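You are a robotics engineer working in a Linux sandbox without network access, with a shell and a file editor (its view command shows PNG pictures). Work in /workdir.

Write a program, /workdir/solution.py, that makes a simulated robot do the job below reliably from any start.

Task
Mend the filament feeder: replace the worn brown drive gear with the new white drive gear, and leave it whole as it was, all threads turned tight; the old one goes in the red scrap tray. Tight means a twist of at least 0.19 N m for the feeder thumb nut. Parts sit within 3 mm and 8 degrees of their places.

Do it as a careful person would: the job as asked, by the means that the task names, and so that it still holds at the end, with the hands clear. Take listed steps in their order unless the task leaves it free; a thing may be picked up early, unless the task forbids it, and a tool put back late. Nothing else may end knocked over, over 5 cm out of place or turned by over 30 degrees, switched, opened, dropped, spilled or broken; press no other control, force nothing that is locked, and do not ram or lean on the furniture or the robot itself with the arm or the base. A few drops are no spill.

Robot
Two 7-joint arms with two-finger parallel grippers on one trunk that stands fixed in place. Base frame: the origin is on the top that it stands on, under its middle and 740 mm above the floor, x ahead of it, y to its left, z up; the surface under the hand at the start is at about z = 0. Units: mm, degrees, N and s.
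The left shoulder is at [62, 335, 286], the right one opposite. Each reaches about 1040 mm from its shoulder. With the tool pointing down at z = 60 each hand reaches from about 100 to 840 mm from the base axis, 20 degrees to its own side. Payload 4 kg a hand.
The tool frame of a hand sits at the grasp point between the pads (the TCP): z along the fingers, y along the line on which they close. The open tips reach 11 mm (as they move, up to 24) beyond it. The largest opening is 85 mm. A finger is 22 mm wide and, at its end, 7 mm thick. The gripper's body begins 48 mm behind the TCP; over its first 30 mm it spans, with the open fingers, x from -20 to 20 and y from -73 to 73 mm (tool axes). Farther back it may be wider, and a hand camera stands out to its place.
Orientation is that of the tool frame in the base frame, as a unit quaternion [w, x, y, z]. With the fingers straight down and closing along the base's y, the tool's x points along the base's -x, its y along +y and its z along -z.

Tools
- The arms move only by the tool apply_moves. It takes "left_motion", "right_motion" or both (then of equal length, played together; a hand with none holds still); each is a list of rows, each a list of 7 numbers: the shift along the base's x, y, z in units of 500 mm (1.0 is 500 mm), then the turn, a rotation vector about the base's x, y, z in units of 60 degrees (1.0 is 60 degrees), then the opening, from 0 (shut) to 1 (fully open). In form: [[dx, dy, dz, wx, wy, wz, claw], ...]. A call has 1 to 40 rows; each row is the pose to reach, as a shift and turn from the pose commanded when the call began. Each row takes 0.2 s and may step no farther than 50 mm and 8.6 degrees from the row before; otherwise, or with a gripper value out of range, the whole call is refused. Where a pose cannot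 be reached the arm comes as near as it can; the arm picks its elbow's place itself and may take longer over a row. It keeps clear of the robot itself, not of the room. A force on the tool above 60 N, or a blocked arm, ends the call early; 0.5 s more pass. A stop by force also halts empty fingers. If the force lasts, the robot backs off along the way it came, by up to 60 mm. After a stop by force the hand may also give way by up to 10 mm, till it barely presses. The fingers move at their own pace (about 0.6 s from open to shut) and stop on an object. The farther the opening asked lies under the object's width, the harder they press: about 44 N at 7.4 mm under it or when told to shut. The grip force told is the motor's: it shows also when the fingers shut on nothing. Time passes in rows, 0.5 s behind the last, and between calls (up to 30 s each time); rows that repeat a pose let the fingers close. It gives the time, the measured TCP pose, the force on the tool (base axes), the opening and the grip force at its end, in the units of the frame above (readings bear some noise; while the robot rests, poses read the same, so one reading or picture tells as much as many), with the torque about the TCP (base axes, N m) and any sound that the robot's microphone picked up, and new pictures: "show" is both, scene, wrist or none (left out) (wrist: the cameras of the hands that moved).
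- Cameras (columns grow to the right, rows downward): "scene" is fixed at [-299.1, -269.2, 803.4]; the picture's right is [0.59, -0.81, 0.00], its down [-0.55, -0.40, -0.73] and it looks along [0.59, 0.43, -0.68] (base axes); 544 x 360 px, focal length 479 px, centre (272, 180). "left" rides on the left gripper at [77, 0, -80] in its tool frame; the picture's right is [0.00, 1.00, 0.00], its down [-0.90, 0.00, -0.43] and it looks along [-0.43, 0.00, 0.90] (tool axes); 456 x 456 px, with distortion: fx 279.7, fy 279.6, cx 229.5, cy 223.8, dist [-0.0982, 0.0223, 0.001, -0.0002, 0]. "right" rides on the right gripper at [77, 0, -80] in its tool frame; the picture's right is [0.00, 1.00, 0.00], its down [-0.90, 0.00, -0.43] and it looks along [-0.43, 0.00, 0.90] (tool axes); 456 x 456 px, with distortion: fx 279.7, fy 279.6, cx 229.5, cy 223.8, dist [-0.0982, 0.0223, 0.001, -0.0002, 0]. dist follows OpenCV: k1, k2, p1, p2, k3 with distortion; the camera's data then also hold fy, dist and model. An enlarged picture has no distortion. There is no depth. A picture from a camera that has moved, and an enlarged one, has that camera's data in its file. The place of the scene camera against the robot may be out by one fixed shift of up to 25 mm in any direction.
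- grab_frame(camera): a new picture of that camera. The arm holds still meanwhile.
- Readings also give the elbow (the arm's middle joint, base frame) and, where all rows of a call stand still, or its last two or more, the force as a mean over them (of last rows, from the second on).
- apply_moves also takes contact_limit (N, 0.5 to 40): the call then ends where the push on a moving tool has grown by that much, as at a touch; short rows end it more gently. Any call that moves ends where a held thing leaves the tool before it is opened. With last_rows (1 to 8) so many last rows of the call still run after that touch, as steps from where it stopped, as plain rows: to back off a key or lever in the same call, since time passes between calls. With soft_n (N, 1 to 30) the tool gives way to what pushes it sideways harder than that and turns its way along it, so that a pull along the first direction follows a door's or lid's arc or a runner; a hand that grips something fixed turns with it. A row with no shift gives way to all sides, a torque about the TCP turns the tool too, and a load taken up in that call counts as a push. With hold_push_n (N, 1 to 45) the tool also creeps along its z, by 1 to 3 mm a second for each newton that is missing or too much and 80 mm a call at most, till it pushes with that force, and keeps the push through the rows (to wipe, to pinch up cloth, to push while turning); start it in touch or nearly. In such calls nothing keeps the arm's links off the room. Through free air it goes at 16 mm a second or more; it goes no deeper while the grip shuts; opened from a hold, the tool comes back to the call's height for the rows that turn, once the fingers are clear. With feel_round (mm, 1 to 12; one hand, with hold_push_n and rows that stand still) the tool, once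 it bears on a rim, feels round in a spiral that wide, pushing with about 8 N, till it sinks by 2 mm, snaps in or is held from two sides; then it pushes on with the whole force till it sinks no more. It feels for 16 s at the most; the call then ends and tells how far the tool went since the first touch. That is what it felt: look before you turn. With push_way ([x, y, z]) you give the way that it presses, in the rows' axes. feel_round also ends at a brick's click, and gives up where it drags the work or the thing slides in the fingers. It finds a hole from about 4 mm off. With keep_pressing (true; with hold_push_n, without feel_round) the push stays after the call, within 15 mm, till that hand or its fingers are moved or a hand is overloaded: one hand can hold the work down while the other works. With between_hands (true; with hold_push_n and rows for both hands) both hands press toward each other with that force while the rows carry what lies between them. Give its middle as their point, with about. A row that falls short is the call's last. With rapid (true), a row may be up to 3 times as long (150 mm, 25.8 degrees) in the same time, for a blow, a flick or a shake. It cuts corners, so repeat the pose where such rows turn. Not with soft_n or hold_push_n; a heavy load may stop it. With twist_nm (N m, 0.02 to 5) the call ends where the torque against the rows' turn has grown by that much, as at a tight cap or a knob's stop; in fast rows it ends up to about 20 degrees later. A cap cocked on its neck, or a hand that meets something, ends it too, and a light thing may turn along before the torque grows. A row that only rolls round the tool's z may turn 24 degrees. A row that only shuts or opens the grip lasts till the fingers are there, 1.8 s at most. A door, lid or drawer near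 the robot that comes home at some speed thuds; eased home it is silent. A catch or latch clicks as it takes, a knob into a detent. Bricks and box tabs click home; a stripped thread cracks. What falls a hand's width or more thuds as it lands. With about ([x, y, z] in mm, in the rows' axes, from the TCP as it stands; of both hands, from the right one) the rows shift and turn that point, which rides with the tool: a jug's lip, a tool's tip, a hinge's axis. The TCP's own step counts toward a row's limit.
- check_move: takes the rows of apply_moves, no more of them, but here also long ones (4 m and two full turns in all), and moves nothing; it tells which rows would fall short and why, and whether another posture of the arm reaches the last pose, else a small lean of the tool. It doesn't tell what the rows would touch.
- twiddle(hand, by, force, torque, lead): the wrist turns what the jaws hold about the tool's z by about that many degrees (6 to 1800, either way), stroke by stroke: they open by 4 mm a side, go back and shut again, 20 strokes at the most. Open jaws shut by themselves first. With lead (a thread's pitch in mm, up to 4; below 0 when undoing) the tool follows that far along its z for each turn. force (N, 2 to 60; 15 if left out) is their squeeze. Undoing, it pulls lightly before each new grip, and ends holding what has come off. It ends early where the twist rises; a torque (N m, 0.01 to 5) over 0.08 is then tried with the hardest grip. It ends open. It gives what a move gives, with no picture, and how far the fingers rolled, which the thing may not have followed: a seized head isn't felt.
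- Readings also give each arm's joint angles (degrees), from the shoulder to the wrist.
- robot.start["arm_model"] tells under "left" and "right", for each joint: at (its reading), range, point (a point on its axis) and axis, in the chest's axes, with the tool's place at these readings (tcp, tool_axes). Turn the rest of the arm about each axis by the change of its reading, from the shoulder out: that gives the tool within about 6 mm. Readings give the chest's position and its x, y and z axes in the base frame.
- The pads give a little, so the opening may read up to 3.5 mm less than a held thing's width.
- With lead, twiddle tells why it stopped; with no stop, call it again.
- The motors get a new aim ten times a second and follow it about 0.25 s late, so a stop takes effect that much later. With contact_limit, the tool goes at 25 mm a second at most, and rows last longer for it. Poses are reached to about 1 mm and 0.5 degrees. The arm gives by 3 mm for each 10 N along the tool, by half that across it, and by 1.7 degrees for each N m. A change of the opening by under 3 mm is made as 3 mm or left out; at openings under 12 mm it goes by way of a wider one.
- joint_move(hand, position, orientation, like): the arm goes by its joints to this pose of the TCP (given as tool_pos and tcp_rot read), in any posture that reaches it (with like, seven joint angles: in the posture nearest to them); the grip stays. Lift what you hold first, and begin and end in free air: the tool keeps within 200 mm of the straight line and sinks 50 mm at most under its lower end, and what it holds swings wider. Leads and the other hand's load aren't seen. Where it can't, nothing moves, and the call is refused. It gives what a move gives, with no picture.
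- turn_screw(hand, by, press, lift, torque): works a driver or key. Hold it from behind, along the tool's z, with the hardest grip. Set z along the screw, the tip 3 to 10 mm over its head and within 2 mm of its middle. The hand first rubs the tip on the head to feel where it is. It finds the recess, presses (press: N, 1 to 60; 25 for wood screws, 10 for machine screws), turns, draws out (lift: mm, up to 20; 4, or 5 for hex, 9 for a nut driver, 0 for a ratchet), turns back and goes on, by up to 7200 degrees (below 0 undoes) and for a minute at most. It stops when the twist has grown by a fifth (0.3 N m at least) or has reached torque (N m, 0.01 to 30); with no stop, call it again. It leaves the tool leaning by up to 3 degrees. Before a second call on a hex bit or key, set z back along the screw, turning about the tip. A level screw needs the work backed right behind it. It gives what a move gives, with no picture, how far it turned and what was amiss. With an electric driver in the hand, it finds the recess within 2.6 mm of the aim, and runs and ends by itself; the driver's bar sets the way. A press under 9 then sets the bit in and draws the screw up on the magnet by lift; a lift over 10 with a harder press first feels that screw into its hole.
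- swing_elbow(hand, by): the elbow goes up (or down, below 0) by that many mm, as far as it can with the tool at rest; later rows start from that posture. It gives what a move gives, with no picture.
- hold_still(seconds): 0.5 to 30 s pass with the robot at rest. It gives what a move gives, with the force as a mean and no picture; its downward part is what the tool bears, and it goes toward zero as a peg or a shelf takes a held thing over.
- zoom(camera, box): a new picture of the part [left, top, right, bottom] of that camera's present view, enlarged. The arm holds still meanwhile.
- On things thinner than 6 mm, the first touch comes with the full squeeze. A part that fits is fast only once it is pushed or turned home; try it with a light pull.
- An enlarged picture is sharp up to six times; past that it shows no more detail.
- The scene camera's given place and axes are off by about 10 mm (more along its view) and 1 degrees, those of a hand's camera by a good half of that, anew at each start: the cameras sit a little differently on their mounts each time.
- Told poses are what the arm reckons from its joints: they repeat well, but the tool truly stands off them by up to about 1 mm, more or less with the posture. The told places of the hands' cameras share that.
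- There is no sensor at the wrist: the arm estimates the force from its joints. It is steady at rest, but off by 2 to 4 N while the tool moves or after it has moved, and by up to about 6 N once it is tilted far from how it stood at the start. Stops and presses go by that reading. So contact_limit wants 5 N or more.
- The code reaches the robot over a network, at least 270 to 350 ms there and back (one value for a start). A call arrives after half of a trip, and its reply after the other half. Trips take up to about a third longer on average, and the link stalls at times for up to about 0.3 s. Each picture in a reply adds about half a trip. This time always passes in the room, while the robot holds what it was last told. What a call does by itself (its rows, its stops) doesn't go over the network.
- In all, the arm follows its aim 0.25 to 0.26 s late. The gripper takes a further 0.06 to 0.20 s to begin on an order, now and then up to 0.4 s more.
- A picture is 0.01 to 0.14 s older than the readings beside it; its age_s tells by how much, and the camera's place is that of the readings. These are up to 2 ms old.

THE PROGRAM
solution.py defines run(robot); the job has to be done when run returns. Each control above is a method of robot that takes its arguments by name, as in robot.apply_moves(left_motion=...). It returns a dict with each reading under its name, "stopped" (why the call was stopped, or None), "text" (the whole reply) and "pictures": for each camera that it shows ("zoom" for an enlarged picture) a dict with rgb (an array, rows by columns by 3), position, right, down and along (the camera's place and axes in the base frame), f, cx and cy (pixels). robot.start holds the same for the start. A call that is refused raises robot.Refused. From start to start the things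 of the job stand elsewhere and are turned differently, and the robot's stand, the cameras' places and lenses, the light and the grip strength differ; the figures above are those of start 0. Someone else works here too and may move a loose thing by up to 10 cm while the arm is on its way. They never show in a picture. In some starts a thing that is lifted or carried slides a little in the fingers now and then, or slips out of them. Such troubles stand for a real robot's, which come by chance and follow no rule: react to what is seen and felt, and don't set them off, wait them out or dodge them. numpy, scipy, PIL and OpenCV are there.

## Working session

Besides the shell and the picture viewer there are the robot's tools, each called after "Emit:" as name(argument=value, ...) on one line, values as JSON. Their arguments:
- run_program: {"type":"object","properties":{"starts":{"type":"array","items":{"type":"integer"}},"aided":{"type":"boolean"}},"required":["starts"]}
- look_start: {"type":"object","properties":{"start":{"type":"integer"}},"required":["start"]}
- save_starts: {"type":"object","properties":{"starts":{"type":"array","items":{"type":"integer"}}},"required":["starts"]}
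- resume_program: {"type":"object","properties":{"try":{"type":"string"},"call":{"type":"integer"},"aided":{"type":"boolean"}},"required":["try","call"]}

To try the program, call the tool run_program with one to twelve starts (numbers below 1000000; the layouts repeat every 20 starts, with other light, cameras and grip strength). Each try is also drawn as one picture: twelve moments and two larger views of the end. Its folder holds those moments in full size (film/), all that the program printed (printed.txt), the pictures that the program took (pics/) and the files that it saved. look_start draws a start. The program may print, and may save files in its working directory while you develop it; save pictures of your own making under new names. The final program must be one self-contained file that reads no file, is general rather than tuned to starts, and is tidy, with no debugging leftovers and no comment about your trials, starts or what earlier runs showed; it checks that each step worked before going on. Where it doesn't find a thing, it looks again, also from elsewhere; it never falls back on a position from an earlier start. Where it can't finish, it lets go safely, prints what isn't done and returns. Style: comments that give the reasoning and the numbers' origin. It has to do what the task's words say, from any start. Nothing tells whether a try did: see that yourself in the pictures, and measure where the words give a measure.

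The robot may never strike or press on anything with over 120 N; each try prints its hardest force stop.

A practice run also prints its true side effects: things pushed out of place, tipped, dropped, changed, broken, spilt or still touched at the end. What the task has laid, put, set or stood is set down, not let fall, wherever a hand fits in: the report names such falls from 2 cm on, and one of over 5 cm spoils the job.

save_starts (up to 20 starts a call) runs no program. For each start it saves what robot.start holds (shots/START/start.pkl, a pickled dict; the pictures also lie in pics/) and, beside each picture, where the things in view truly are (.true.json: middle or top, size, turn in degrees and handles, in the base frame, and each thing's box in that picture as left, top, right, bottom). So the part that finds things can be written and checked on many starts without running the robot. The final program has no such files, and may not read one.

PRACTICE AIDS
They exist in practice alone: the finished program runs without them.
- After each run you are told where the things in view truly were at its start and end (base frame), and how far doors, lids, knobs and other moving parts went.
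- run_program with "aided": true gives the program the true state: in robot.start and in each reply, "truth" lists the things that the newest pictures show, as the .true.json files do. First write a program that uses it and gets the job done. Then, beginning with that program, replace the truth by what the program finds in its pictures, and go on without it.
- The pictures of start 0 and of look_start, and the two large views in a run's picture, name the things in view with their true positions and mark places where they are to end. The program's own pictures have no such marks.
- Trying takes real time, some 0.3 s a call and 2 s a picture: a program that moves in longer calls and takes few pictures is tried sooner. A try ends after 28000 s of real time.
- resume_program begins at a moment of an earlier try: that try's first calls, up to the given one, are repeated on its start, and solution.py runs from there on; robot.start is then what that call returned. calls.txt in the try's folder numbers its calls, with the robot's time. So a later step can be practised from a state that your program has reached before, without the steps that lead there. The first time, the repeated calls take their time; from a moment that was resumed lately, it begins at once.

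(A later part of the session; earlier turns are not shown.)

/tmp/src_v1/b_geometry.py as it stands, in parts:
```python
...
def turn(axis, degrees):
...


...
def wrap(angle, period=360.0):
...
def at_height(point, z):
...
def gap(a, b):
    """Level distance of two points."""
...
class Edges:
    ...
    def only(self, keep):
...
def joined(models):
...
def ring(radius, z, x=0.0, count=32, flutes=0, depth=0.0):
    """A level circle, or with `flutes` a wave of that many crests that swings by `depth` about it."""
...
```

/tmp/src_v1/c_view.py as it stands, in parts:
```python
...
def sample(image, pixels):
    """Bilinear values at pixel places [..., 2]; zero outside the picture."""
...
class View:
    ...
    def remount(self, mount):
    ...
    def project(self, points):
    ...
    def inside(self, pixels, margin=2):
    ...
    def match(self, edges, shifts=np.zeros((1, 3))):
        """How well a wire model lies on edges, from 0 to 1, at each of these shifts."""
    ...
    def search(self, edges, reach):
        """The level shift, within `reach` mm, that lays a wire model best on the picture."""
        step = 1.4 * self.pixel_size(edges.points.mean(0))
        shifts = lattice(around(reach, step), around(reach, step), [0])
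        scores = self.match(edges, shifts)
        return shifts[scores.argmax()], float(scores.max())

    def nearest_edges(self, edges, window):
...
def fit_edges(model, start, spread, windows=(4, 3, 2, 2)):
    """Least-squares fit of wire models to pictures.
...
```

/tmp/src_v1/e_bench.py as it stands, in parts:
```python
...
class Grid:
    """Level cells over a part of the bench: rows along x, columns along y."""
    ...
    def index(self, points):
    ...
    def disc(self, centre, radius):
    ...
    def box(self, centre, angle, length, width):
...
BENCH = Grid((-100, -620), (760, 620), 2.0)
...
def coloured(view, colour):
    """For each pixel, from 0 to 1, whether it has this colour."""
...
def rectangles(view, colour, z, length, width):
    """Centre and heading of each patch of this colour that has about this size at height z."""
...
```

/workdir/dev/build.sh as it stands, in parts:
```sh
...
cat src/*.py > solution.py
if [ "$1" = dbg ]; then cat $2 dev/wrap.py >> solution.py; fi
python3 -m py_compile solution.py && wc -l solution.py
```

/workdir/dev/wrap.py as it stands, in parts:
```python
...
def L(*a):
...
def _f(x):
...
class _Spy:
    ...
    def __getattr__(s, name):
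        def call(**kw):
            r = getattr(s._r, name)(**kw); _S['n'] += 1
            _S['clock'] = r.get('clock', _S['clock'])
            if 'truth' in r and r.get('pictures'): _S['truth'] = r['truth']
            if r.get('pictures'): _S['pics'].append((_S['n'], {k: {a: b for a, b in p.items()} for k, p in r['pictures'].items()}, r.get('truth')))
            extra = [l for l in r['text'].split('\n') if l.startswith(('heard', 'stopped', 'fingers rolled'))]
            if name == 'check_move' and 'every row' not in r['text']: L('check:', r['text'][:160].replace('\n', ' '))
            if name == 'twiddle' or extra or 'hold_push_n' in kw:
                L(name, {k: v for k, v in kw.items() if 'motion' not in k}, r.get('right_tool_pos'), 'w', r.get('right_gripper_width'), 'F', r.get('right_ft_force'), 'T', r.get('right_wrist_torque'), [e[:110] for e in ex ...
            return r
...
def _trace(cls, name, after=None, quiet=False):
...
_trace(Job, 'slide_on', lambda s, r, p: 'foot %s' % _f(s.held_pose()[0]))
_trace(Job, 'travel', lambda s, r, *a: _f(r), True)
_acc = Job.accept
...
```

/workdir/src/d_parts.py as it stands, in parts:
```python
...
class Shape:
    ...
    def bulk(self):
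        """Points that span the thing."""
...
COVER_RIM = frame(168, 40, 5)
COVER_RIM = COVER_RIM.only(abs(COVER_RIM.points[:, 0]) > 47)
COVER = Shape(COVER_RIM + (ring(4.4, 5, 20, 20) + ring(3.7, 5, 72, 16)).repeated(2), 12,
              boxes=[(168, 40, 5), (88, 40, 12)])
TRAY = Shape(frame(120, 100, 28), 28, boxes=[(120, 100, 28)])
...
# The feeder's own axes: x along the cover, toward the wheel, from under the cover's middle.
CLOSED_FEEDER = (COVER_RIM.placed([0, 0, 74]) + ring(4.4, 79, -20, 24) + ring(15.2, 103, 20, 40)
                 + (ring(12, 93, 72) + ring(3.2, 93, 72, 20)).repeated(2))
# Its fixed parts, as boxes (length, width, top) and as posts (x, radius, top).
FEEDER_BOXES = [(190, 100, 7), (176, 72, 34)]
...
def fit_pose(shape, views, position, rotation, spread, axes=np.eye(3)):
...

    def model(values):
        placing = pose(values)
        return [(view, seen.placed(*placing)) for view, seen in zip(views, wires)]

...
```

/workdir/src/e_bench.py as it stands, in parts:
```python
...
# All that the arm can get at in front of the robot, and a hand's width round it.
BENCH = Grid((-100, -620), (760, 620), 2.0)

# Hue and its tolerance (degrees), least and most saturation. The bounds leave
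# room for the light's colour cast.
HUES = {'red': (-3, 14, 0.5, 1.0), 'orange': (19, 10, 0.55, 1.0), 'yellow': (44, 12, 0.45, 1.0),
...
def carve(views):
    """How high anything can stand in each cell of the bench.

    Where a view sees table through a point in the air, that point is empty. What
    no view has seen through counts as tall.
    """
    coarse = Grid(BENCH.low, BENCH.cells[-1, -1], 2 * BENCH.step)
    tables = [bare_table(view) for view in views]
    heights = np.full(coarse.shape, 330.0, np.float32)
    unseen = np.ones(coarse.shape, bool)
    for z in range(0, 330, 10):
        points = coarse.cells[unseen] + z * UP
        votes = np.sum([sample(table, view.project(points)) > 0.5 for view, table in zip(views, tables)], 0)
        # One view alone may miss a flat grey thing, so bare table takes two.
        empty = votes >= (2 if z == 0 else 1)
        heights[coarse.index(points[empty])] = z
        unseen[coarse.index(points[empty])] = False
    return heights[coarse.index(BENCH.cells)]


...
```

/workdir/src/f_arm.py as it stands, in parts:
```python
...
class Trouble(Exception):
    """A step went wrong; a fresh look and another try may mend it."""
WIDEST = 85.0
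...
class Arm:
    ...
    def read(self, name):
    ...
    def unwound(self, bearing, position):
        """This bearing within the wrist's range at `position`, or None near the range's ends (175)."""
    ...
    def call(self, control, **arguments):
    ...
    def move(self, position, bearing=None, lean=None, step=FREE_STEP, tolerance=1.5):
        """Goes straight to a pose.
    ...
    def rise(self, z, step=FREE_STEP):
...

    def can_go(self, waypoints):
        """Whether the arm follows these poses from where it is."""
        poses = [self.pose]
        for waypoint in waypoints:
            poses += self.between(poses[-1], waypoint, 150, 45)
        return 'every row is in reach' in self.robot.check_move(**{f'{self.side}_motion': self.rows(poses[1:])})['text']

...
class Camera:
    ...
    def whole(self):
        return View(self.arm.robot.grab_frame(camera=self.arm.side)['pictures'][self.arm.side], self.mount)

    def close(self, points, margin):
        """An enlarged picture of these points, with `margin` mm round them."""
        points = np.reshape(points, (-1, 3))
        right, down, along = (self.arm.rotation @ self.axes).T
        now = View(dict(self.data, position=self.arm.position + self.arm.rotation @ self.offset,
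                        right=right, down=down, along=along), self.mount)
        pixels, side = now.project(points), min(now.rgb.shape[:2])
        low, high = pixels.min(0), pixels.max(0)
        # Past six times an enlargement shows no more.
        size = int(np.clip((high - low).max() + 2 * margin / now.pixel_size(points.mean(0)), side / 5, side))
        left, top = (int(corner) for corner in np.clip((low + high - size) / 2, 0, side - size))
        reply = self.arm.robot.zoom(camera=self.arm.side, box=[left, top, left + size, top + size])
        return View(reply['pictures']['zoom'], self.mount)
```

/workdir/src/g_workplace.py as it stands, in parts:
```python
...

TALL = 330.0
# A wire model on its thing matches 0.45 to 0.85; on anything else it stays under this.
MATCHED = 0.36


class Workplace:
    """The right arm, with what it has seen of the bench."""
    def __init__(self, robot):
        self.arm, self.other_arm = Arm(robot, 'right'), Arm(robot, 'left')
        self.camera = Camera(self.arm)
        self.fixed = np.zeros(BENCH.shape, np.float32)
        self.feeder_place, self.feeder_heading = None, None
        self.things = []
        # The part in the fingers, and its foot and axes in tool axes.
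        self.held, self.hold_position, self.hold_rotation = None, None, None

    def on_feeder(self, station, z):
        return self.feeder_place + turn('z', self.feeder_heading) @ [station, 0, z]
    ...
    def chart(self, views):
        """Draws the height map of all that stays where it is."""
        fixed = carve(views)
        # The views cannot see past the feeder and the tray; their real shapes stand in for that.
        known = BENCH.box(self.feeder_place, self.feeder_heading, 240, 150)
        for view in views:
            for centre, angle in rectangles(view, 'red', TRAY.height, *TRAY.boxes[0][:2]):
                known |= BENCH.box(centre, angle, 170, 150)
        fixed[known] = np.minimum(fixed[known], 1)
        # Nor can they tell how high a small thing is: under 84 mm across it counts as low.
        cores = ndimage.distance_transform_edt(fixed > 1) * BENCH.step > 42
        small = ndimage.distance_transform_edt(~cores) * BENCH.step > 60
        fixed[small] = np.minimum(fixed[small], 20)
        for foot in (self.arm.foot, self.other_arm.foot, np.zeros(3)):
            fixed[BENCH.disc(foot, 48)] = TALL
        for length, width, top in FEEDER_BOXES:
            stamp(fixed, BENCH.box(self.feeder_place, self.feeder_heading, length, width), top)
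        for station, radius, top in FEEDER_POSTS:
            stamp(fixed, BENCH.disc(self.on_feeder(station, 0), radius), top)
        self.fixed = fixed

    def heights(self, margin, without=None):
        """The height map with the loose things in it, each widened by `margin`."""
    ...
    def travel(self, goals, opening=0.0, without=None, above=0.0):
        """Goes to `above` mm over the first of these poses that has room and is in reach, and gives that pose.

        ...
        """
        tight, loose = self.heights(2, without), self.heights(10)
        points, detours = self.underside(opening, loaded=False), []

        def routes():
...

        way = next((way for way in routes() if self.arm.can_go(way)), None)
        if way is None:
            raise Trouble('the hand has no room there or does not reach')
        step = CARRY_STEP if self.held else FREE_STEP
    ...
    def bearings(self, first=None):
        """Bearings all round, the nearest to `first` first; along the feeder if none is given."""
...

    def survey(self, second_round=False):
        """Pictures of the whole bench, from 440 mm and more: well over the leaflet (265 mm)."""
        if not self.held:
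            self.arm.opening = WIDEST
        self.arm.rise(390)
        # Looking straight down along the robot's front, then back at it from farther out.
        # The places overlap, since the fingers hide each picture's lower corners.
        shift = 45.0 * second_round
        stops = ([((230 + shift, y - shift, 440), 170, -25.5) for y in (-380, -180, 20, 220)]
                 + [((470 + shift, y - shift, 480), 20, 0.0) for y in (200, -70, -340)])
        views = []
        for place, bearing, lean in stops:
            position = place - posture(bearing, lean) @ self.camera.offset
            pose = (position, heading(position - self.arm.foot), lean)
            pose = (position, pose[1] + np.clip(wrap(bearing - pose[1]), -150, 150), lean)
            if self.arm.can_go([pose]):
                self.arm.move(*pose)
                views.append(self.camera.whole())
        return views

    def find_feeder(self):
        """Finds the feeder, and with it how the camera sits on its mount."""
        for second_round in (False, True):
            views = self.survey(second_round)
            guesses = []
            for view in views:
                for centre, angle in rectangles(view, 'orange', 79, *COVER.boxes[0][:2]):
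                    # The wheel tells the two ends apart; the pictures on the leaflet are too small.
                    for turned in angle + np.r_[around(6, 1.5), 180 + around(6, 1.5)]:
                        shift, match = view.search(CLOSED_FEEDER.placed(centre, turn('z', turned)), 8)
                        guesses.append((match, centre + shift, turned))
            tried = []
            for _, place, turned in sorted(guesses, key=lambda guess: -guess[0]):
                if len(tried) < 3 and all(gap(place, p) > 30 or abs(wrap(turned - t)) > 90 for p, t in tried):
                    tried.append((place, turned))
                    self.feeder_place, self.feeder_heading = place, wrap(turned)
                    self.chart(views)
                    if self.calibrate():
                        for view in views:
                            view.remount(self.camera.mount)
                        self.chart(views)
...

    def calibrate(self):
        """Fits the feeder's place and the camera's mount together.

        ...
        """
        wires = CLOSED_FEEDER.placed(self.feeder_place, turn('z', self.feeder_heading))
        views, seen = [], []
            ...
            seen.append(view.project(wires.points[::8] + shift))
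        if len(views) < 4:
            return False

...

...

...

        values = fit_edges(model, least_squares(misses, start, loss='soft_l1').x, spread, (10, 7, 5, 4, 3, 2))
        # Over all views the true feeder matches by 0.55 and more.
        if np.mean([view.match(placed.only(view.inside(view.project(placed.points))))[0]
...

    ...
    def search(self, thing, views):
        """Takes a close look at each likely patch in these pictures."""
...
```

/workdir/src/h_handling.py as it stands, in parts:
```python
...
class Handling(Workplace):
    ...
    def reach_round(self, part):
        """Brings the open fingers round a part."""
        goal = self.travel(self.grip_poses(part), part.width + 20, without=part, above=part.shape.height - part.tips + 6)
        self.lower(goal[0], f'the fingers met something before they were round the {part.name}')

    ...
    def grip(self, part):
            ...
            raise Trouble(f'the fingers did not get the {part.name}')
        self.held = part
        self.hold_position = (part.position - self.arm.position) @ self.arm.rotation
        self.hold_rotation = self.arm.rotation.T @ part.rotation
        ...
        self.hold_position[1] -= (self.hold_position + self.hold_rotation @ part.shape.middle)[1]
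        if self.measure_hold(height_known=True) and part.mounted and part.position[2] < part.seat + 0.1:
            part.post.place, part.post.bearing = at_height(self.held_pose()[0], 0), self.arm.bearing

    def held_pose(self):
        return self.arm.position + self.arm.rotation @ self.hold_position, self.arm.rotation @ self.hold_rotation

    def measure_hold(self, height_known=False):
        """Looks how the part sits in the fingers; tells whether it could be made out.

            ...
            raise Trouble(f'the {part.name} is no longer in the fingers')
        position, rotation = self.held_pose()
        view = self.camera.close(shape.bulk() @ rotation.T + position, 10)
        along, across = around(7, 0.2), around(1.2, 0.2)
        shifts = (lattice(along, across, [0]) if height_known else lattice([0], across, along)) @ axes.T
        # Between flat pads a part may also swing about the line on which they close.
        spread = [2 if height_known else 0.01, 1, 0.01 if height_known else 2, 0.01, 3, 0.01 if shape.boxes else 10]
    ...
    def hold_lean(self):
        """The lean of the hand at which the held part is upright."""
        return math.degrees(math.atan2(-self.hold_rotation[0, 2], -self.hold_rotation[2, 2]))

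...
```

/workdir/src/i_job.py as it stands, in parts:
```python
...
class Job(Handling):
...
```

View /workdir/pics/a.png

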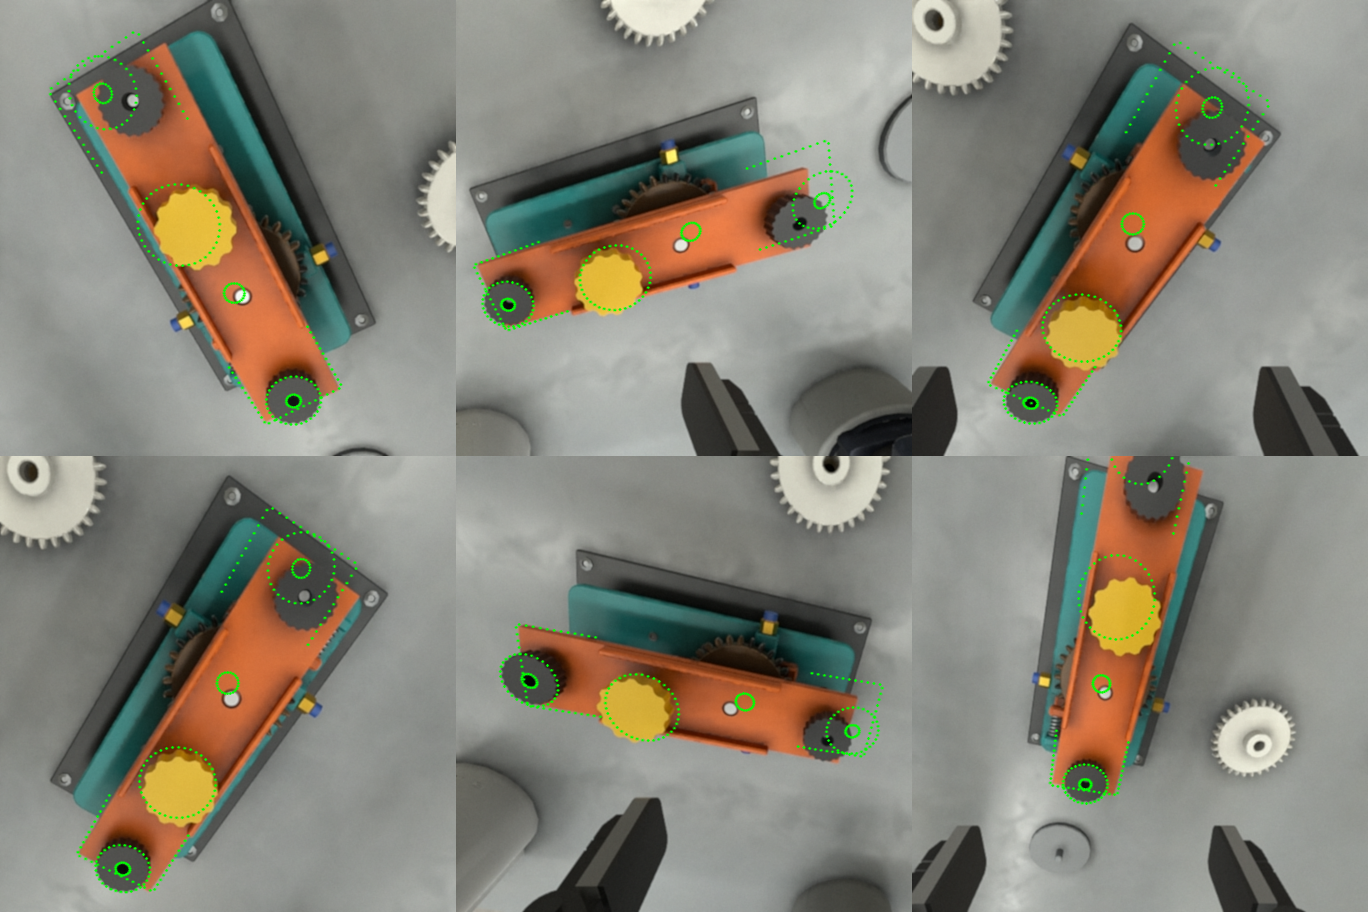

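```bash
cd /workdir; cat > dev/ed.py <<'EOF'
def sub(path, old, new, count=1):
    path = '/workdir/' + path
    s = open(path).read(); assert old in s, (path, old); open(path, 'w').write(s.replace(old, new, count))
def between(path, a, b, new):
    path = '/workdir/' + path
    s = open(path).read(); i = s.index(a); j = s.index(b, i) if b else len(s); open(path, 'w').write(s[:i] + new + s[j:])
EOF
python3 - <<'EOF'
exec(open('dev/ed.py').read())
d, e, f, g, h = ('src/d_parts.py', 'src/e_bench.py', 'src/f_arm.py', 'src/g_workplace.py', 'src/h_handling.py')
between(d, "CLOSED_FEEDER = ", "# Its fixed parts", '''WHEEL_TOP = ring(15.2, 103, 20, 40)
FEEDER_END = (COVER_RIM.only(COVER_RIM.points[:, 0] > 0).placed([0, 0, 74])
              + ring(12, 93, 72) + ring(3.2, 93, 72, 20))
FEEDER_PIECES = [WHEEL_TOP, FEEDER_END, FEEDER_END.placed(0, turn('z', 180))]
CLOSED_FEEDER = joined(FEEDER_PIECES) + ring(4.4, 79, -20, 24)
''')
sub(e, "BENCH = Grid((-100, -620), (760, 620), 2.0)\n", "BENCH = Grid((-100, -620), (760, 620), 2.0)\n# Over the leaflet on its stand (266 mm), the tallest thing on the bench.\nTALL = 280\n")
sub(e, "330.0", "TALL"); sub(e, "range(0, 330, 10)", "range(0, TALL, 10)")
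sub(g, "TALL = 330.0\n", "")
between(g, "        # The views cannot see past the feeder", "        for length, width, top in FEEDER_BOXES", '''        # The views cannot see behind the feeder, the tray and the robot; their real shapes stand in for that.
        feet = (self.arm.foot, self.other_arm.foot, np.zeros(3))
        known = BENCH.box(self.feeder_place, self.feeder_heading, 270, 180) | (BENCH.cells[..., 0] < 70)
        for foot in feet:
            known |= BENCH.disc(foot, 130)
        for view in views:
            for centre, angle in rectangles(view, 'red', TRAY.height, *TRAY.boxes[0][:2]):
                known |= BENCH.box(centre, angle, 180, 160)
        # Nor can they tell how high a small thing is. Under 130 mm across, it only marks the table as taken.
        cores = ndimage.distance_transform_edt((fixed > 0) & ~known) * BENCH.step > 65
        low = known | (ndimage.distance_transform_edt(~cores) * BENCH.step > 100)
        fixed[low] = np.minimum(fixed[low], 1)
        for foot in feet:
            fixed[BENCH.disc(foot, 48)] = TALL
''')
sub(g, "        tight, loose = self.heights(2, without), self.heights(10)\n", "        tight, loose = self.heights(2, without), np.maximum(self.heights(10), SMALL)\n")
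sub(g, "MATCHED = 0.36\n", "MATCHED = 0.36\n# How high a small thing that is no part of the job may stand; the spare gear's peg is 18 mm.\nSMALL = 20.0\n")
sub(h, "above=part.shape.height - part.tips + 6)", "\n                           above=max(part.shape.height, SMALL) - part.tips + 6)")
sub(h, "without=part, \n", "without=part,\n")
sub(g, '''        way = next((way for way in routes() if self.arm.can_go(way)), None)
        if way is None:
            raise''', '''        self.arm.tidy_elbow()
        way = next((way for way in routes() if self.arm.can_go(way)), None)
        if way is None:
            raise''')
between(g, "    def survey(self", "    def calibrate", '''    def survey(self, second_round=False):
        """Pictures of the whole bench, with the hand and its load over the tallest thing."""
        if not self.held:
            self.arm.opening = WIDEST
        self.arm.rise(TALL + 50)
        # Looking away from the robot, then back at it from farther out, all within the 600 mm that the
        # upright hand reaches with ease at this height. The fingers hide each picture's lower corners.
        stops = [(340, -380, 130), (310, -160, 170), (270, 40, 180), (240, 225, 180),
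                 (380, 160, 20), (410, -80, 10), (420, -330, 0)]
        views = []
        for x, y, bearing in stops:
            position = np.array([x, y, TALL + 50.0]) + second_round * np.array([35, -45, 0])
            pose = (position, self.arm.unwound(bearing, position), 0.0)
            self.arm.tidy_elbow()
            if pose[1] is not None and self.arm.can_go([pose]):
                self.arm.move(*pose)
                views.append(self.camera.whole())
        return views

    def find_feeder(self):
        """Finds the feeder, and with it how the camera sits on its mount."""
        for second_round in (False, True):
            views, guesses = self.survey(second_round), []
            for view in views:
                yellow = coloured(view, 'yellow')
                # The wheel tells the cover's two ends apart; the pictures on the leaflet are too small.
                for centre, angle in rectangles(view, 'orange', 79, *COVER.boxes[0][:2]):
                    for turned in (angle, angle + 180):
                        rim = WHEEL_TOP.placed(centre, turn('z', turned)).points
                        share = sample(yellow, view.project((rim + rim.mean(0)) / 2)).mean()
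                        # The steepest view has the least error from the heights.
                        if share > 0.5:
                            guesses.append((gap(centre, view.position), centre, turned))
            for _, place, turned in sorted(guesses, key=lambda guess: guess[0])[:2]:
                self.feeder_place, self.feeder_heading = place, wrap(turned)
                self.chart(views)
                if self.calibrate():
                    for view in views:
                        view.remount(self.camera.mount)
                    self.chart(views)
                    return views
        raise Trouble('the feeder was not found')

''')
between(g, "        wires = CLOSED_FEEDER.placed(self.feeder_place", "        if len(views) < 4", '''        guess = (self.feeder_place, turn('z', self.feeder_heading))
        views, sightings = [], []
        for station, z, turned in ((0, 250, 0), (50, 175, -10), (50, 175, -80), (0, 175, -150), (0, 250, -150),
                                   (-50, 175, -80), (-50, 175, 10)):
            try:
                self.travel([(self.on_feeder(station, z + higher), bearing, 0.0) for higher in (0, 50)
                             for bearing in self.bearings(self.feeder_heading + turned)[:5]], WIDEST)
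            except Trouble:
                continue
            view = self.camera.close(CLOSED_FEEDER.placed(*guess).points, 18)
            views.append(view)
            # The whole feeder may show too large or turned; its small pieces are found one by one in spite of that.
            for piece in FEEDER_PIECES:
                wires = piece.placed(*guess)
                pixels = view.project(wires.points + view.search(wires, 22))
                if view.inside(pixels).mean() > 0.8:
                    sightings.append((view, piece.points[::6], pixels[::6]))
''')
between(g, "        def model(values):\n            placed = CLOSED", "        # Over all views", '''        def placing(values):
            for view in views:
                view.remount(values)
            return at_height(values[6:8], 0), turn('z', values[8])

        def model(values):
            placed = CLOSED_FEEDER.placed(*placing(values))
            return [(view, placed) for view in views]

        def misses(values):
            place, rotation = placing(values)
            return np.concatenate([(view.project(points @ rotation.T + place) - pixels).ravel() / 2
                                   for view, points, pixels in sightings] + [(values - start) / spread])

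        start = np.r_[np.zeros(6), self.feeder_place[:2], self.feeder_heading]
        spread = np.array([6, 6, 10, 1, 1, 1, 15, 15, 5])
        rough = least_squares(misses, least_squares(misses, start, loss='soft_l1').x, loss='cauchy').x
        values = fit_edges(model, rough, spread, (7, 5, 4, 3, 2))
''')
sub('src/c_view.py', '''        scores = self.match(edges, shifts)
        return shifts[scores.argmax()], float(scores.max())
''', '''        return shifts[self.match(edges, shifts).argmax()]
''')
sub(f, '''    def can_go(self''', '''    def tidy_elbow(self):
        """Brings the elbow back up once it has wandered aside (joint 3), before a joint runs into its end."""
        if abs(self.read('joint angles')[2]) > 50:
            self.call('swing_elbow', hand=self.side, by=200)

    def can_go(self''')
sub('dev/wrap.py', "_trace(Job, 'travel', lambda s, r, *a: _f(r), True)", "_trace(Job, 'travel', lambda s, r, *a: _f(r) + ' J ' + str(s.arm.read('joint angles').round().tolist()), True)")
sub('dev/wrap.py', "if name == 'twiddle' or", "if name in ('grab_frame', 'swing_elbow'): L(name, r.get('right_tool_pos'), r.get('right_joint angles'))\n            if name == 'twiddle' or")
EOF
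cat > /tmp/only0.py <<'EOF'
_steps = Job.steps
Job.steps = lambda s: _steps(s)[:2]
EOF
dev/build.sh dbg /tmp/only0.py;  grep -h "= measure_hold\|= grip\|TROUBLE\|heard" runs/020_start{1,4,7,8,12}/log.txt | grep -v "no room" | cut -c15-200 | sed 's/^ *//' | head -120
```

```text
1557 solution.py
= measure_hold True feed wheel [0.57] mid [-0.58, 0.05, 20.5] lean -0.3 w 32.0 F 46 m0 0.76 TRUEHOLD [-0.8, -0.0, 20.0] tilt 0
= grip post [185.07, 220.14, 0.0]
apply_moves {} [185.0, 219.9, 134.2] w 32.0 F [0.1, -0.7, -0.8] T [0.07, -0.07, -0.05] ['heard: pop']
= measure_hold True feed wheel [0.51] mid [-0.59, 0.05, 21.09] lean -0.9 w 32.0 F 46 m0 0.83 TRUEHOLD [-0.1, 0.0, 20.2] tilt 0
= measure_hold True feed wheel [0.59] mid [-0.59, 0.05, 20.28] lean -0.6 w 32.0 F 45 m0 1.48 TRUEHOLD [-0.7, -0.7, 20.2] tilt 0
= measure_hold True thumb nut by the wheel [0.52] mid [-1.17, 0.01, 19.7] lean -0.5 w 25.0 F 46 m0 0.85 TRUEHOLD [-0.6, 0.3, 19.7] tilt 0
= grip post [185.57, 272.44, 0.0]
= measure_hold True thumb nut by the wheel [0.46, 0.46] mid [-1.19, 0.01, 23.34] lean -1.7 w 25.0 F 46 m0 1.25 TRUEHOLD [-0.2, -0.0, 22.2] tilt 0
= measure_hold True thumb nut by the wheel [0.47, 0.47] mid [-1.16, 0.01, 22.5] lean -1.9 w 25.0 F 46 m0 0.58 TRUEHOLD [0.1, 0.5, 21.3] tilt 1
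= measure_hold True thumb nut by the gear [0.62] mid [0.09, -0.0, 21.2] lean -0.7 w 25.0 F 46 m0 0.73 TRUEHOLD [0.1, 0.1, 21.2] tilt 0
= grip post [184.9, 127.92, 0.0]
= measure_hold True thumb nut by the gear [0.52] mid [0.09, -0.0, 21.95] lean -1.2 w 25.0 F 46 m0 1.33 TRUEHOLD [0.8, -0.4, 21.0] tilt 0
= measure_hold True thumb nut by the gear [0.52] mid [0.09, -0.01, 22.02] lean -1.4 w 25.0 F 46 m0 0.85 TRUEHOLD [0.7, 0.1, 21.7] tilt 0
= measure_hold True gear cover [0.66] mid [-0.23, -0.02, 19.2] lean -0.4 w 40.0 F 46 m0 0.53 TRUEHOLD [-0.1, 0.5, 19.2] tilt 0
= grip post [184.53, 199.87, 0.0]
= measure_hold True gear cover [0.74] mid [-0.23, -0.02, 19.25] lean -0.0 w 40.0 F 46 m0 0.56 TRUEHOLD [-0.0, -0.0, 19.6] tilt 0
= measure_hold True gear cover [0.76] mid [-0.23, -0.02, 19.04] lean -0.2 w 40.0 F 46 m0 0.87 TRUEHOLD [0.2, -0.4, 19.2] tilt 0
= measure_hold True thrust bearing [0.82] mid [-0.34, -0.01, 22.0] lean -1.4 w 22.1 F 46 m0 0.79 TRUEHOLD [-0.5, 0.1, 22.0] tilt 1
= grip post [185.2, 180.12, 0.0]
= measure_hold True thrust bearing [0.8] mid [-0.34, -0.02, 21.91] lean -1.4 w 22.1 F 46 m0 0.75 TRUEHOLD [-0.9, 0.5, 22.7] tilt 1
= measure_hold True thrust bearing [0.78] mid [-0.34, -0.02, 21.67] lean -1.6 w 22.1 F 46 m0 1.02 TRUEHOLD [-0.5, 0.5, 22.2] tilt 1
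= measure_hold True brown drive gear [0.28, 0.28] mid [-0.42, -0.05, 32.0] lean -0.7 w 18.9 F 46 m0 0.57 TRUEHOLD [-0.6, 0.3, 32.0] tilt 0
= grip post [184.66, 180.1, 0.0]
= measure_hold True brown drive gear [0.39] mid [-0.42, -0.05, 32.12] lean -0.7 w 18.9 F 46 m0 0.25 TRUEHOLD [-0.4, 0.4, 32.1] tilt 0
= measure_hold True brown drive gear [0.4] mid [-0.42, -0.05, 31.72] lean -0.9 w 18.9 F 46 m0 0.63 TRUEHOLD [-0.8, 0.4, 31.8] tilt 0
= measure_hold True feed wheel [0.53] mid [-0.64, 0.05, 20.39] lean -0.7 w 32.0 F 45 m0 3.74 TRUEHOLD [0.3, -0.5, 19.9] tilt 0
= grip post [235.57, 69.0, 0.0]
apply_moves {} [234.5, 69.6, 134.0] w 32.0 F [-0.6, -1.1, 1.0] T [-0.02, -0.07, -0.16] ['heard: pop']
= measure_hold True feed wheel [0.5, 0.5] mid [-0.64, 0.05, 19.86] lean -0.6 w 32.0 F 46 m0 3.64 TRUEHOLD [0.3, -0.4, 20.0] tilt 0
= measure_hold True feed wheel [0.57] mid [-0.64, 0.05, 19.7] lean -0.5 w 32.0 F 46 m0 3.80 TRUEHOLD [0.5, -0.8, 19.9] tilt 0
= measure_hold True thumb nut by the wheel [0.56] mid [0.31, 0.0, 21.4] lean -0.5 w 24.8 F 46 m0 3.74 TRUEHOLD [1.3, -0.5, 21.4] tilt 0
= grip post [235.5, 120.89, 0.0]
= measure_hold True thumb nut by the wheel [0.64] mid [0.31, -0.0, 21.69] lean -0.9 w 24.8 F 46 m0 2.83 TRUEHOLD [-0.4, 0.7, 22.4] tilt 0
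= measure_hold True thumb nut by the wheel [0.6] mid [0.3, -0.0, 19.67] lean 0.5 w 24.8 F 46 m0 3.47 TRUEHOLD [-0.2, -0.7, 21.9] tilt 1
= measure_hold True thumb nut by the gear [0.53] mid [0.21, 0.0, 21.4] lean -0.7 w 24.8 F 46 m0 3.63 TRUEHOLD [1.1, -0.3, 21.4] tilt 0
= grip post [235.3, -22.98, 0.0]
= measure_hold True thumb nut by the gear [0.64] mid [0.21, -0.0, 21.24] lean -0.5 w 24.8 F 46 m0 2.63 TRUEHOLD [0.2, 0.3, 22.4] tilt 1
= measure_hold True thumb nut by the gear [0.66] mid [0.21, -0.0, 20.97] lean -0.2 w 24.8 F 46 m0 3.53 TRUEHOLD [0.1, 0.1, 21.7] tilt 1
= measure_hold True gear cover [0.65] mid [0.0, -0.02, 18.9] lean -0.1 w 40.0 F 46 m0 3.77 TRUEHOLD [0.9, -1.0, 18.9] tilt 0
= grip post [235.03, 49.13, 0.0]
= measure_hold True gear cover [0.74] mid [0.01, -0.02, 18.35] lean -0.1 w 40.0 F 46 m0 3.58 TRUEHOLD [0.3, -0.0, 19.4] tilt 0
= measure_hold True gear cover [0.7] mid [0.0, -0.02, 18.12] lean -0.1 w 40.0 F 45 m0 3.44 TRUEHOLD [0.5, -0.6, 18.7] tilt 1
= measure_hold True thrust bearing [0.77] mid [-0.96, 0.01, 22.0] lean -1.8 w 21.9 F 46 m0 3.48 TRUEHOLD [0.4, 0.0, 22.0] tilt 0
= grip post [234.67, 29.18, 0.0]
= measure_hold True thrust bearing [0.76] mid [-0.96, 0.01, 22.05] lean -1.9 w 21.9 F 46 m0 3.72 TRUEHOLD [0.5, -0.7, 22.6] tilt 1
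= measure_hold True thrust bearing [0.79] mid [-0.94, 0.01, 21.49] lean -1.7 w 21.9 F 46 m0 3.65 TRUEHOLD [0.1, -0.3, 21.7] tilt 2
= measure_hold True brown drive gear [0.27, 0.27] mid [-0.09, 0.09, 32.3] lean -0.2 w 18.9 F 46 m0 3.78 TRUEHOLD [1.4, -0.3, 32.3] tilt 0
= grip post [235.37, 28.38, 0.0]
= measure_hold True brown drive gear [0.38] mid [-0.09, 0.09, 32.74] lean -0.0 w 18.9 F 46 m0 3.84 TRUEHOLD [0.5, -0.2, 32.4] tilt 0
= measure_hold True brown drive gear [0.41] mid [-0.09, 0.09, 32.52] lean -0.2 w 18.9 F 45 m0 3.70 TRUEHOLD [1.5, 0.3, 32.1] tilt 0
= measure_hold True feed wheel [0.53] mid [-0.62, 0.01, 20.1] lean -0.8 w 32.0 F 49 m0 -0.38 TRUEHOLD [-0.3, -0.1, 19.6] tilt 0
= grip post [235.14, 69.58, 0.0]
apply_moves {} [235.6, 70.1, 133.8] w 32.0 F [-0.2, 0.9, 1.4] T [-0.16, -0.15, 0.01] ['heard: pop']
= measure_hold True feed wheel [0.45, 0.45] mid [-0.61, 0.01, 20.03] lean -0.8 w 32.0 F 49 m0 -0.37 TRUEHOLD [-0.2, 0.4, 19.8] tilt 0
= measure_hold True feed wheel [0.57] mid [-0.61, 0.01, 19.89] lean -0.7 w 32.0 F 48 m0 -0.28 TRUEHOLD [0.1, -0.5, 19.6] tilt 0
= measure_hold True thumb nut by the wheel [0.56] mid [-0.53, -0.04, 20.6] lean -0.7 w 24.7 F 49 m0 -0.23 TRUEHOLD [-0.1, -0.3, 20.6] tilt 0
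= grip post [235.24, 121.51, 0.0]
= measure_hold True thumb nut by the wheel [0.62] mid [-0.53, -0.04, 21.56] lean -1.2 w 24.7 F 48 m0 0.50 TRUEHOLD [-0.3, -0.2, 21.2] tilt 1
= measure_hold True thumb nut by the wheel [0.64] mid [-0.53, -0.04, 20.08] lean -0.3 w 24.7 F 49 m0 -0.03 TRUEHOLD [-0.4, -0.7, 21.3] tilt 0
= measure_hold True thumb nut by the gear [0.55] mid [-1.83, 0.02, 21.39] lean -1.2 w 24.7 F 49 m0 -0.32 TRUEHOLD [-1.2, 0.1, 21.4] tilt 0
= grip post [234.87, -22.72, 0.0]
= measure_hold True thumb nut by the gear [0.41, 0.4] mid [-1.82, 0.02, 23.62] lean -2.9 w 24.7 F 49 m0 0.20 TRUEHOLD [-0.2, -0.4, 21.3] tilt 1
= measure_hold True thumb nut by the gear [0.5] mid [-1.77, 0.02, 22.56] lean -1.6 w 24.7 F 49 m0 -0.20 TRUEHOLD [0.1, -0.6, 21.9] tilt 3
= measure_hold True gear cover [0.63] mid [-1.49, 0.02, 19.1] lean -0.1 w 40.0 F 48 m0 -0.16 TRUEHOLD [-1.0, -0.3, 19.1] tilt 0
= grip post [235.28, 49.5, 0.0]
= measure_hold True gear cover [0.72] mid [-1.49, 0.02, 18.61] lean 0.5 w 40.0 F 49 m0 -0.51 TRUEHOLD [-1.3, 0.6, 19.7] tilt 0
= measure_hold True gear cover [0.73] mid [-1.49, 0.02, 18.67] lean 0.0 w 40.0 F 48 m0 -0.38 TRUEHOLD [-1.6, -0.8, 19.0] tilt 0
= measure_hold True thrust bearing [0.73] mid [-0.28, -0.01, 21.9] lean -1.6 w 22.1 F 49 m0 -0.59 TRUEHOLD [0.3, 0.2, 21.9] tilt 1
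= grip post [235.64, 29.7, 0.0]
= measure_hold True thrust bearing [0.72] mid [-0.28, -0.01, 22.01] lean -1.3 w 22.1 F 49 m0 0.08 TRUEHOLD [0.2, 0.1, 23.2] tilt 0
= measure_hold True thrust bearing [0.75] mid [-0.28, -0.0, 21.35] lean -1.3 w 22.1 F 49 m0 0.16 TRUEHOLD [0.4, -0.3, 22.3] tilt 1
= measure_hold True brown drive gear [0.26, 0.26] mid [-0.13, -0.11, 31.89] lean -0.5 w 18.7 F 48 m0 -0.36 TRUEHOLD [0.4, -0.1, 31.9] tilt 0
= grip post [234.96, 29.25, 0.0]
= measure_hold True brown drive gear [0.37] mid [-0.13, -0.11, 31.62] lean -0.2 w 18.7 F 49 m0 -0.60 TRUEHOLD [-0.1, 0.5, 32.2] tilt 1
= measure_hold True brown drive gear [0.39] mid [-0.14, -0.11, 31.52] lean -0.6 w 18.7 F 48 m0 -0.37 TRUEHOLD [-0.0, -0.3, 31.7] tilt 0
= measure_hold True white drive gear [0.35] mid [-0.21, -0.02, 32.7] lean -0.4 w 18.7 F 49 m0 -0.60 TRUEHOLD [-0.1, 0.0, 32.7] tilt 0
= grip post [234.96, 29.25, 0.0]
= measure_hold True white drive gear [0.35] mid [-0.21, -0.02, 32.83] lean -0.5 w 18.7 F 49 m0 -0.54 TRUEHOLD [0.5, 0.0, 32.7] tilt 0
= measure_hold True white drive gear [0.34] mid [-0.21, -0.02, 32.62] lean -0.6 w 18.7 F 49 m0 -0.59 TRUEHOLD [0.5, 0.5, 32.2] tilt 0
= measure_hold True thrust bearing [0.73] mid [-0.2, -0.01, 21.9] lean -1.4 w 22.1 F 49 m0 -0.48 TRUEHOLD [1.0, 0.0, 21.4] tilt 0
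= grip post [234.96, 29.25, 0.0]
= measure_hold True thrust bearing [0.72] mid [-0.2, -0.01, 22.06] lean -1.5 w 22.1 F 49 m0 -0.20 TRUEHOLD [1.4, -0.2, 22.5] tilt 0
= measure_hold True thrust bearing [0.71] mid [-0.2, -0.01, 22.29] lean -1.6 w 22.1 F 49 m0 -0.59 TRUEHOLD [1.2, -0.0, 22.1] tilt 0
= measure_hold True gear cover [0.72] mid [0.23, -0.01, 18.2] lean 0.3 w 40.0 F 48 m0 -0.44 TRUEHOLD [0.3, -0.1, 18.2] tilt 0
= grip post [235.28, 49.5, 0.0]
= measure_hold True gear cover [0.73] mid [0.23, -0.01, 18.33] lean 0.6 w 40.0 F 49 m0 -0.03 TRUEHOLD [0.5, -0.4, 18.9] tilt 0
= measure_hold True gear cover [0.68] mid [0.23, -0.01, 16.94] lean 1.1 w 40.0 F 48 m0 -0.29 TRUEHOLD [0.5, -0.6, 17.8] tilt 1
= measure_hold True thumb nut by the gear [0.52] mid [-0.73, 0.04, 22.09] lean -1.2 w 24.7 F 49 m0 -0.04 TRUEHOLD [-0.2, -0.6, 22.1] tilt 0
= grip post [234.87, -22.72, 0.0]
= measure_hold True thumb nut by the gear [0.56] mid [-0.73, 0.04, 22.3] lean -1.5 w 24.7 F 49 m0 -0.29 TRUEHOLD [0.1, 0.1, 22.4] tilt 0
= measure_hold True thumb nut by the gear [0.49, 0.49] mid [-0.73, 0.04, 22.17] lean -1.6 w 24.7 F 49 m0 0.34 TRUEHOLD [0.1, -0.3, 21.7] tilt 0
= measure_hold True thumb nut by the wheel [0.51] mid [-0.11, 0.0, 21.8] lean -1.0 w 24.7 F 49 m0 -0.26 TRUEHOLD [0.6, -0.1, 21.8] tilt 0
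= grip post [235.24, 121.51, 0.0]
= measure_hold True thumb nut by the wheel [0.58] mid [-0.11, 0.0, 22.0] lean -1.0 w 24.7 F 49 m0 -0.28 TRUEHOLD [0.7, 0.4, 21.5] tilt 0
= measure_hold True thumb nut by the wheel [0.54] mid [-0.1, 0.0, 21.41] lean -0.8 w 24.7 F 49 m0 0.04 TRUEHOLD [0.4, -0.6, 21.8] tilt 1
= measure_hold True feed wheel [0.53] mid [-0.09, -0.0, 20.3] lean -0.9 w 32.0 F 49 m0 -0.55 TRUEHOLD [0.8, -0.3, 19.8] tilt 0
= grip post [235.14, 69.58, 0.0]
= measure_hold True feed wheel [0.53] mid [-0.09, -0.0, 20.5] lean -0.6 w 32.0 F 49 m0 -0.41 TRUEHOLD [0.9, 0.1, 20.4] tilt 0
= measure_hold True feed wheel [0.43, 0.43] mid [-0.09, -0.0, 20.36] lean -0.8 w 32.0 F 49 m0 -0.64 TRUEHOLD [0.8, 0.3, 20.4] tilt 0
apply_moves {'hold_push_n': 25} [235.9, 69.3, 127.3] w 10.9 F [-3.9, -8.0, 24.5] T [-0.14, -0.24, -0.13] ['heard: snap']
= measure_hold True feed wheel [0.54] mid [-0.81, 0.01, 20.4] lean -0.4 w 32.0 F 40 m0 -0.23 TRUEHOLD [-1.4, -0.1, 19.9] tilt 0
= grip post [235.14, 120.48, 0.0]
apply_moves {} [234.4, 120.7, 133.4] w 32.0 F [0.6, -1.2, 0.8] T [0.13, 0.01, -0.05] ['heard: pop']
= measure_hold True feed wheel [0.5] mid [-0.81, 0.01, 20.88] lean 0.0 w 32.0 F 40 m0 -0.09 TRUEHOLD [-1.6, 0.6, 20.4] tilt 0
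= measure_hold True feed wheel [0.57] mid [-0.81, 0.01, 20.66] lean -0.0 w 32.0 F 40 m0 0.18 TRUEHOLD [-1.5, -0.2, 20.6] tilt 0
= measure_hold True thumb nut by the wheel [0.55] mid [0.39, 0.03, 21.3] lean -0.9 w 24.8 F 40 m0 -0.06 TRUEHOLD [0.2, -0.1, 21.3] tilt 0
= grip post [235.17, 172.06, 0.0]
= measure_hold True thumb nut by the wheel [0.64] mid [0.39, 0.03, 20.16] lean 0.1 w 24.8 F 40 m0 -1.06 TRUEHOLD [0.2, -0.2, 21.4] tilt 0
= measure_hold True thumb nut by the wheel [0.6] mid [0.4, 0.03, 21.57] lean -1.0 w 24.8 F 40 m0 -0.16 TRUEHOLD [0.4, -0.5, 21.2] tilt 0
= measure_hold True thumb nut by the gear [0.52] mid [0.15, 0.03, 21.4] lean -0.6 w 24.8 F 39 m0 -0.10 TRUEHOLD [-0.2, -0.2, 21.4] tilt 0
= grip post [235.22, 28.23, 0.0]
= measure_hold True thumb nut by the gear [0.6] mid [0.15, 0.03, 20.08] lean -0.0 w 24.8 F 40 m0 -1.10 TRUEHOLD [0.7, 0.0, 21.3] tilt 1
= measure_hold True thumb nut by the gear [0.6] mid [0.16, 0.03, 20.57] lean -0.8 w 24.8 F 40 m0 -0.10 TRUEHOLD [0.1, -0.4, 20.5] tilt 0
= measure_hold True gear cover [0.63] mid [-0.46, 0.03, 18.5] lean -0.2 w 40.0 F 40 m0 0.12 TRUEHOLD [-0.8, 0.3, 18.5] tilt 0
= grip post [234.74, 100.32, 0.0]
= measure_hold True gear cover [0.71] mid [-0.46, 0.03, 18.76] lean 0.0 w 40.0 F 40 m0 0.27 TRUEHOLD [-1.5, -0.6, 18.5] tilt 1
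= measure_hold True gear cover [0.7] mid [-0.46, 0.03, 18.89] lean -0.0 w 40.0 F 40 m0 -0.47 TRUEHOLD [-0.3, -0.3, 18.3] tilt 1
= measure_hold True thrust bearing [0.77] mid [-0.56, 0.01, 22.1] lean -0.8 w 22.0 F 40 m0 0.16 TRUEHOLD [-0.7, -0.2, 22.1] tilt 1
= grip post [234.49, 80.61, 0.0]
= measure_hold True thrust bearing [0.73] mid [-0.55, 0.01, 23.27] lean -1.8 w 22.0 F 40 m0 -0.82 TRUEHOLD [-1.1, 0.2, 22.3] tilt 0
```

```bash
cd /workdir; python3 - <<'EOF'
exec(open('dev/ed.py').read())
d, e, f, g, h = ('src/d_parts.py', 'src/e_bench.py', 'src/f_arm.py', 'src/g_workplace.py', 'src/h_handling.py')
sub(f, "self.arm.robot.grab_frame(camera=self.arm.side)", "self.arm.call('grab_frame', camera=self.arm.side)")
sub(f, "self.arm.robot.zoom(camera=self.arm.side, box", "self.arm.call('zoom', camera=self.arm.side, box")
sub(g, "        self.held, self.hold_position, self.hold_rotation = None, None, None\n", "        self.held, self.hold_position, self.hold_rotation = None, None, None\n        self.lean_error = 0.0\n")
sub(h, '''        if self.measure_hold(height_known=True) and part.mounted and part.position[2] < part.seat + 0.1:
            part.post.place, part.post.bearing = at_height(self.held_pose()[0], 0), self.arm.bearing
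''', '''        if self.measure_hold(height_known=True) and part.mounted and part.position[2] < part.seat + 0.1:
            part.post.place, part.post.bearing = at_height(self.held_pose()[0], 0), self.arm.bearing
        # It still stands upright, so a lean of a degree or two in the picture is the measure's own.
        self.lean_error += np.clip(self.hold_lean - self.arm.lean, -2.5 - self.lean_error, 2.5 - self.lean_error)
''')
sub(h, "        return math.degrees(math.atan2(-self.hold_rotation[0, 2], -self.hold_rotation[2, 2]))", "        return math.degrees(math.atan2(-self.hold_rotation[0, 2], -self.hold_rotation[2, 2])) - self.lean_error")
sub(h, '''        self.lean_error += np.clip(self.hold_lean - self.arm.lean, -2.5 - self.lean_error, 2.5 - self.lean_error)
''', '''        self.lean_error = np.clip(self.hold_lean - self.arm.lean, -2.5, 2.5)
''')
sub(h, "        self.held = part\n", "        self.held, self.lean_error = part, 0.0\n")
sub(h, '''        position, rotation = self.held_pose()
        view = self.camera.close(shape.bulk() @ rotation.T + position, 10)
''', '''        position, rotation = self.held_pose()
        view = self.camera.close(shape.bulk() @ rotation.T + position, 10)
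        # The arm may have settled a little more meanwhile.
        position, rotation = self.held_pose()
''')
EOF
dev/build.sh dbg /tmp/only0.py
```

```text
1562 solution.py
```

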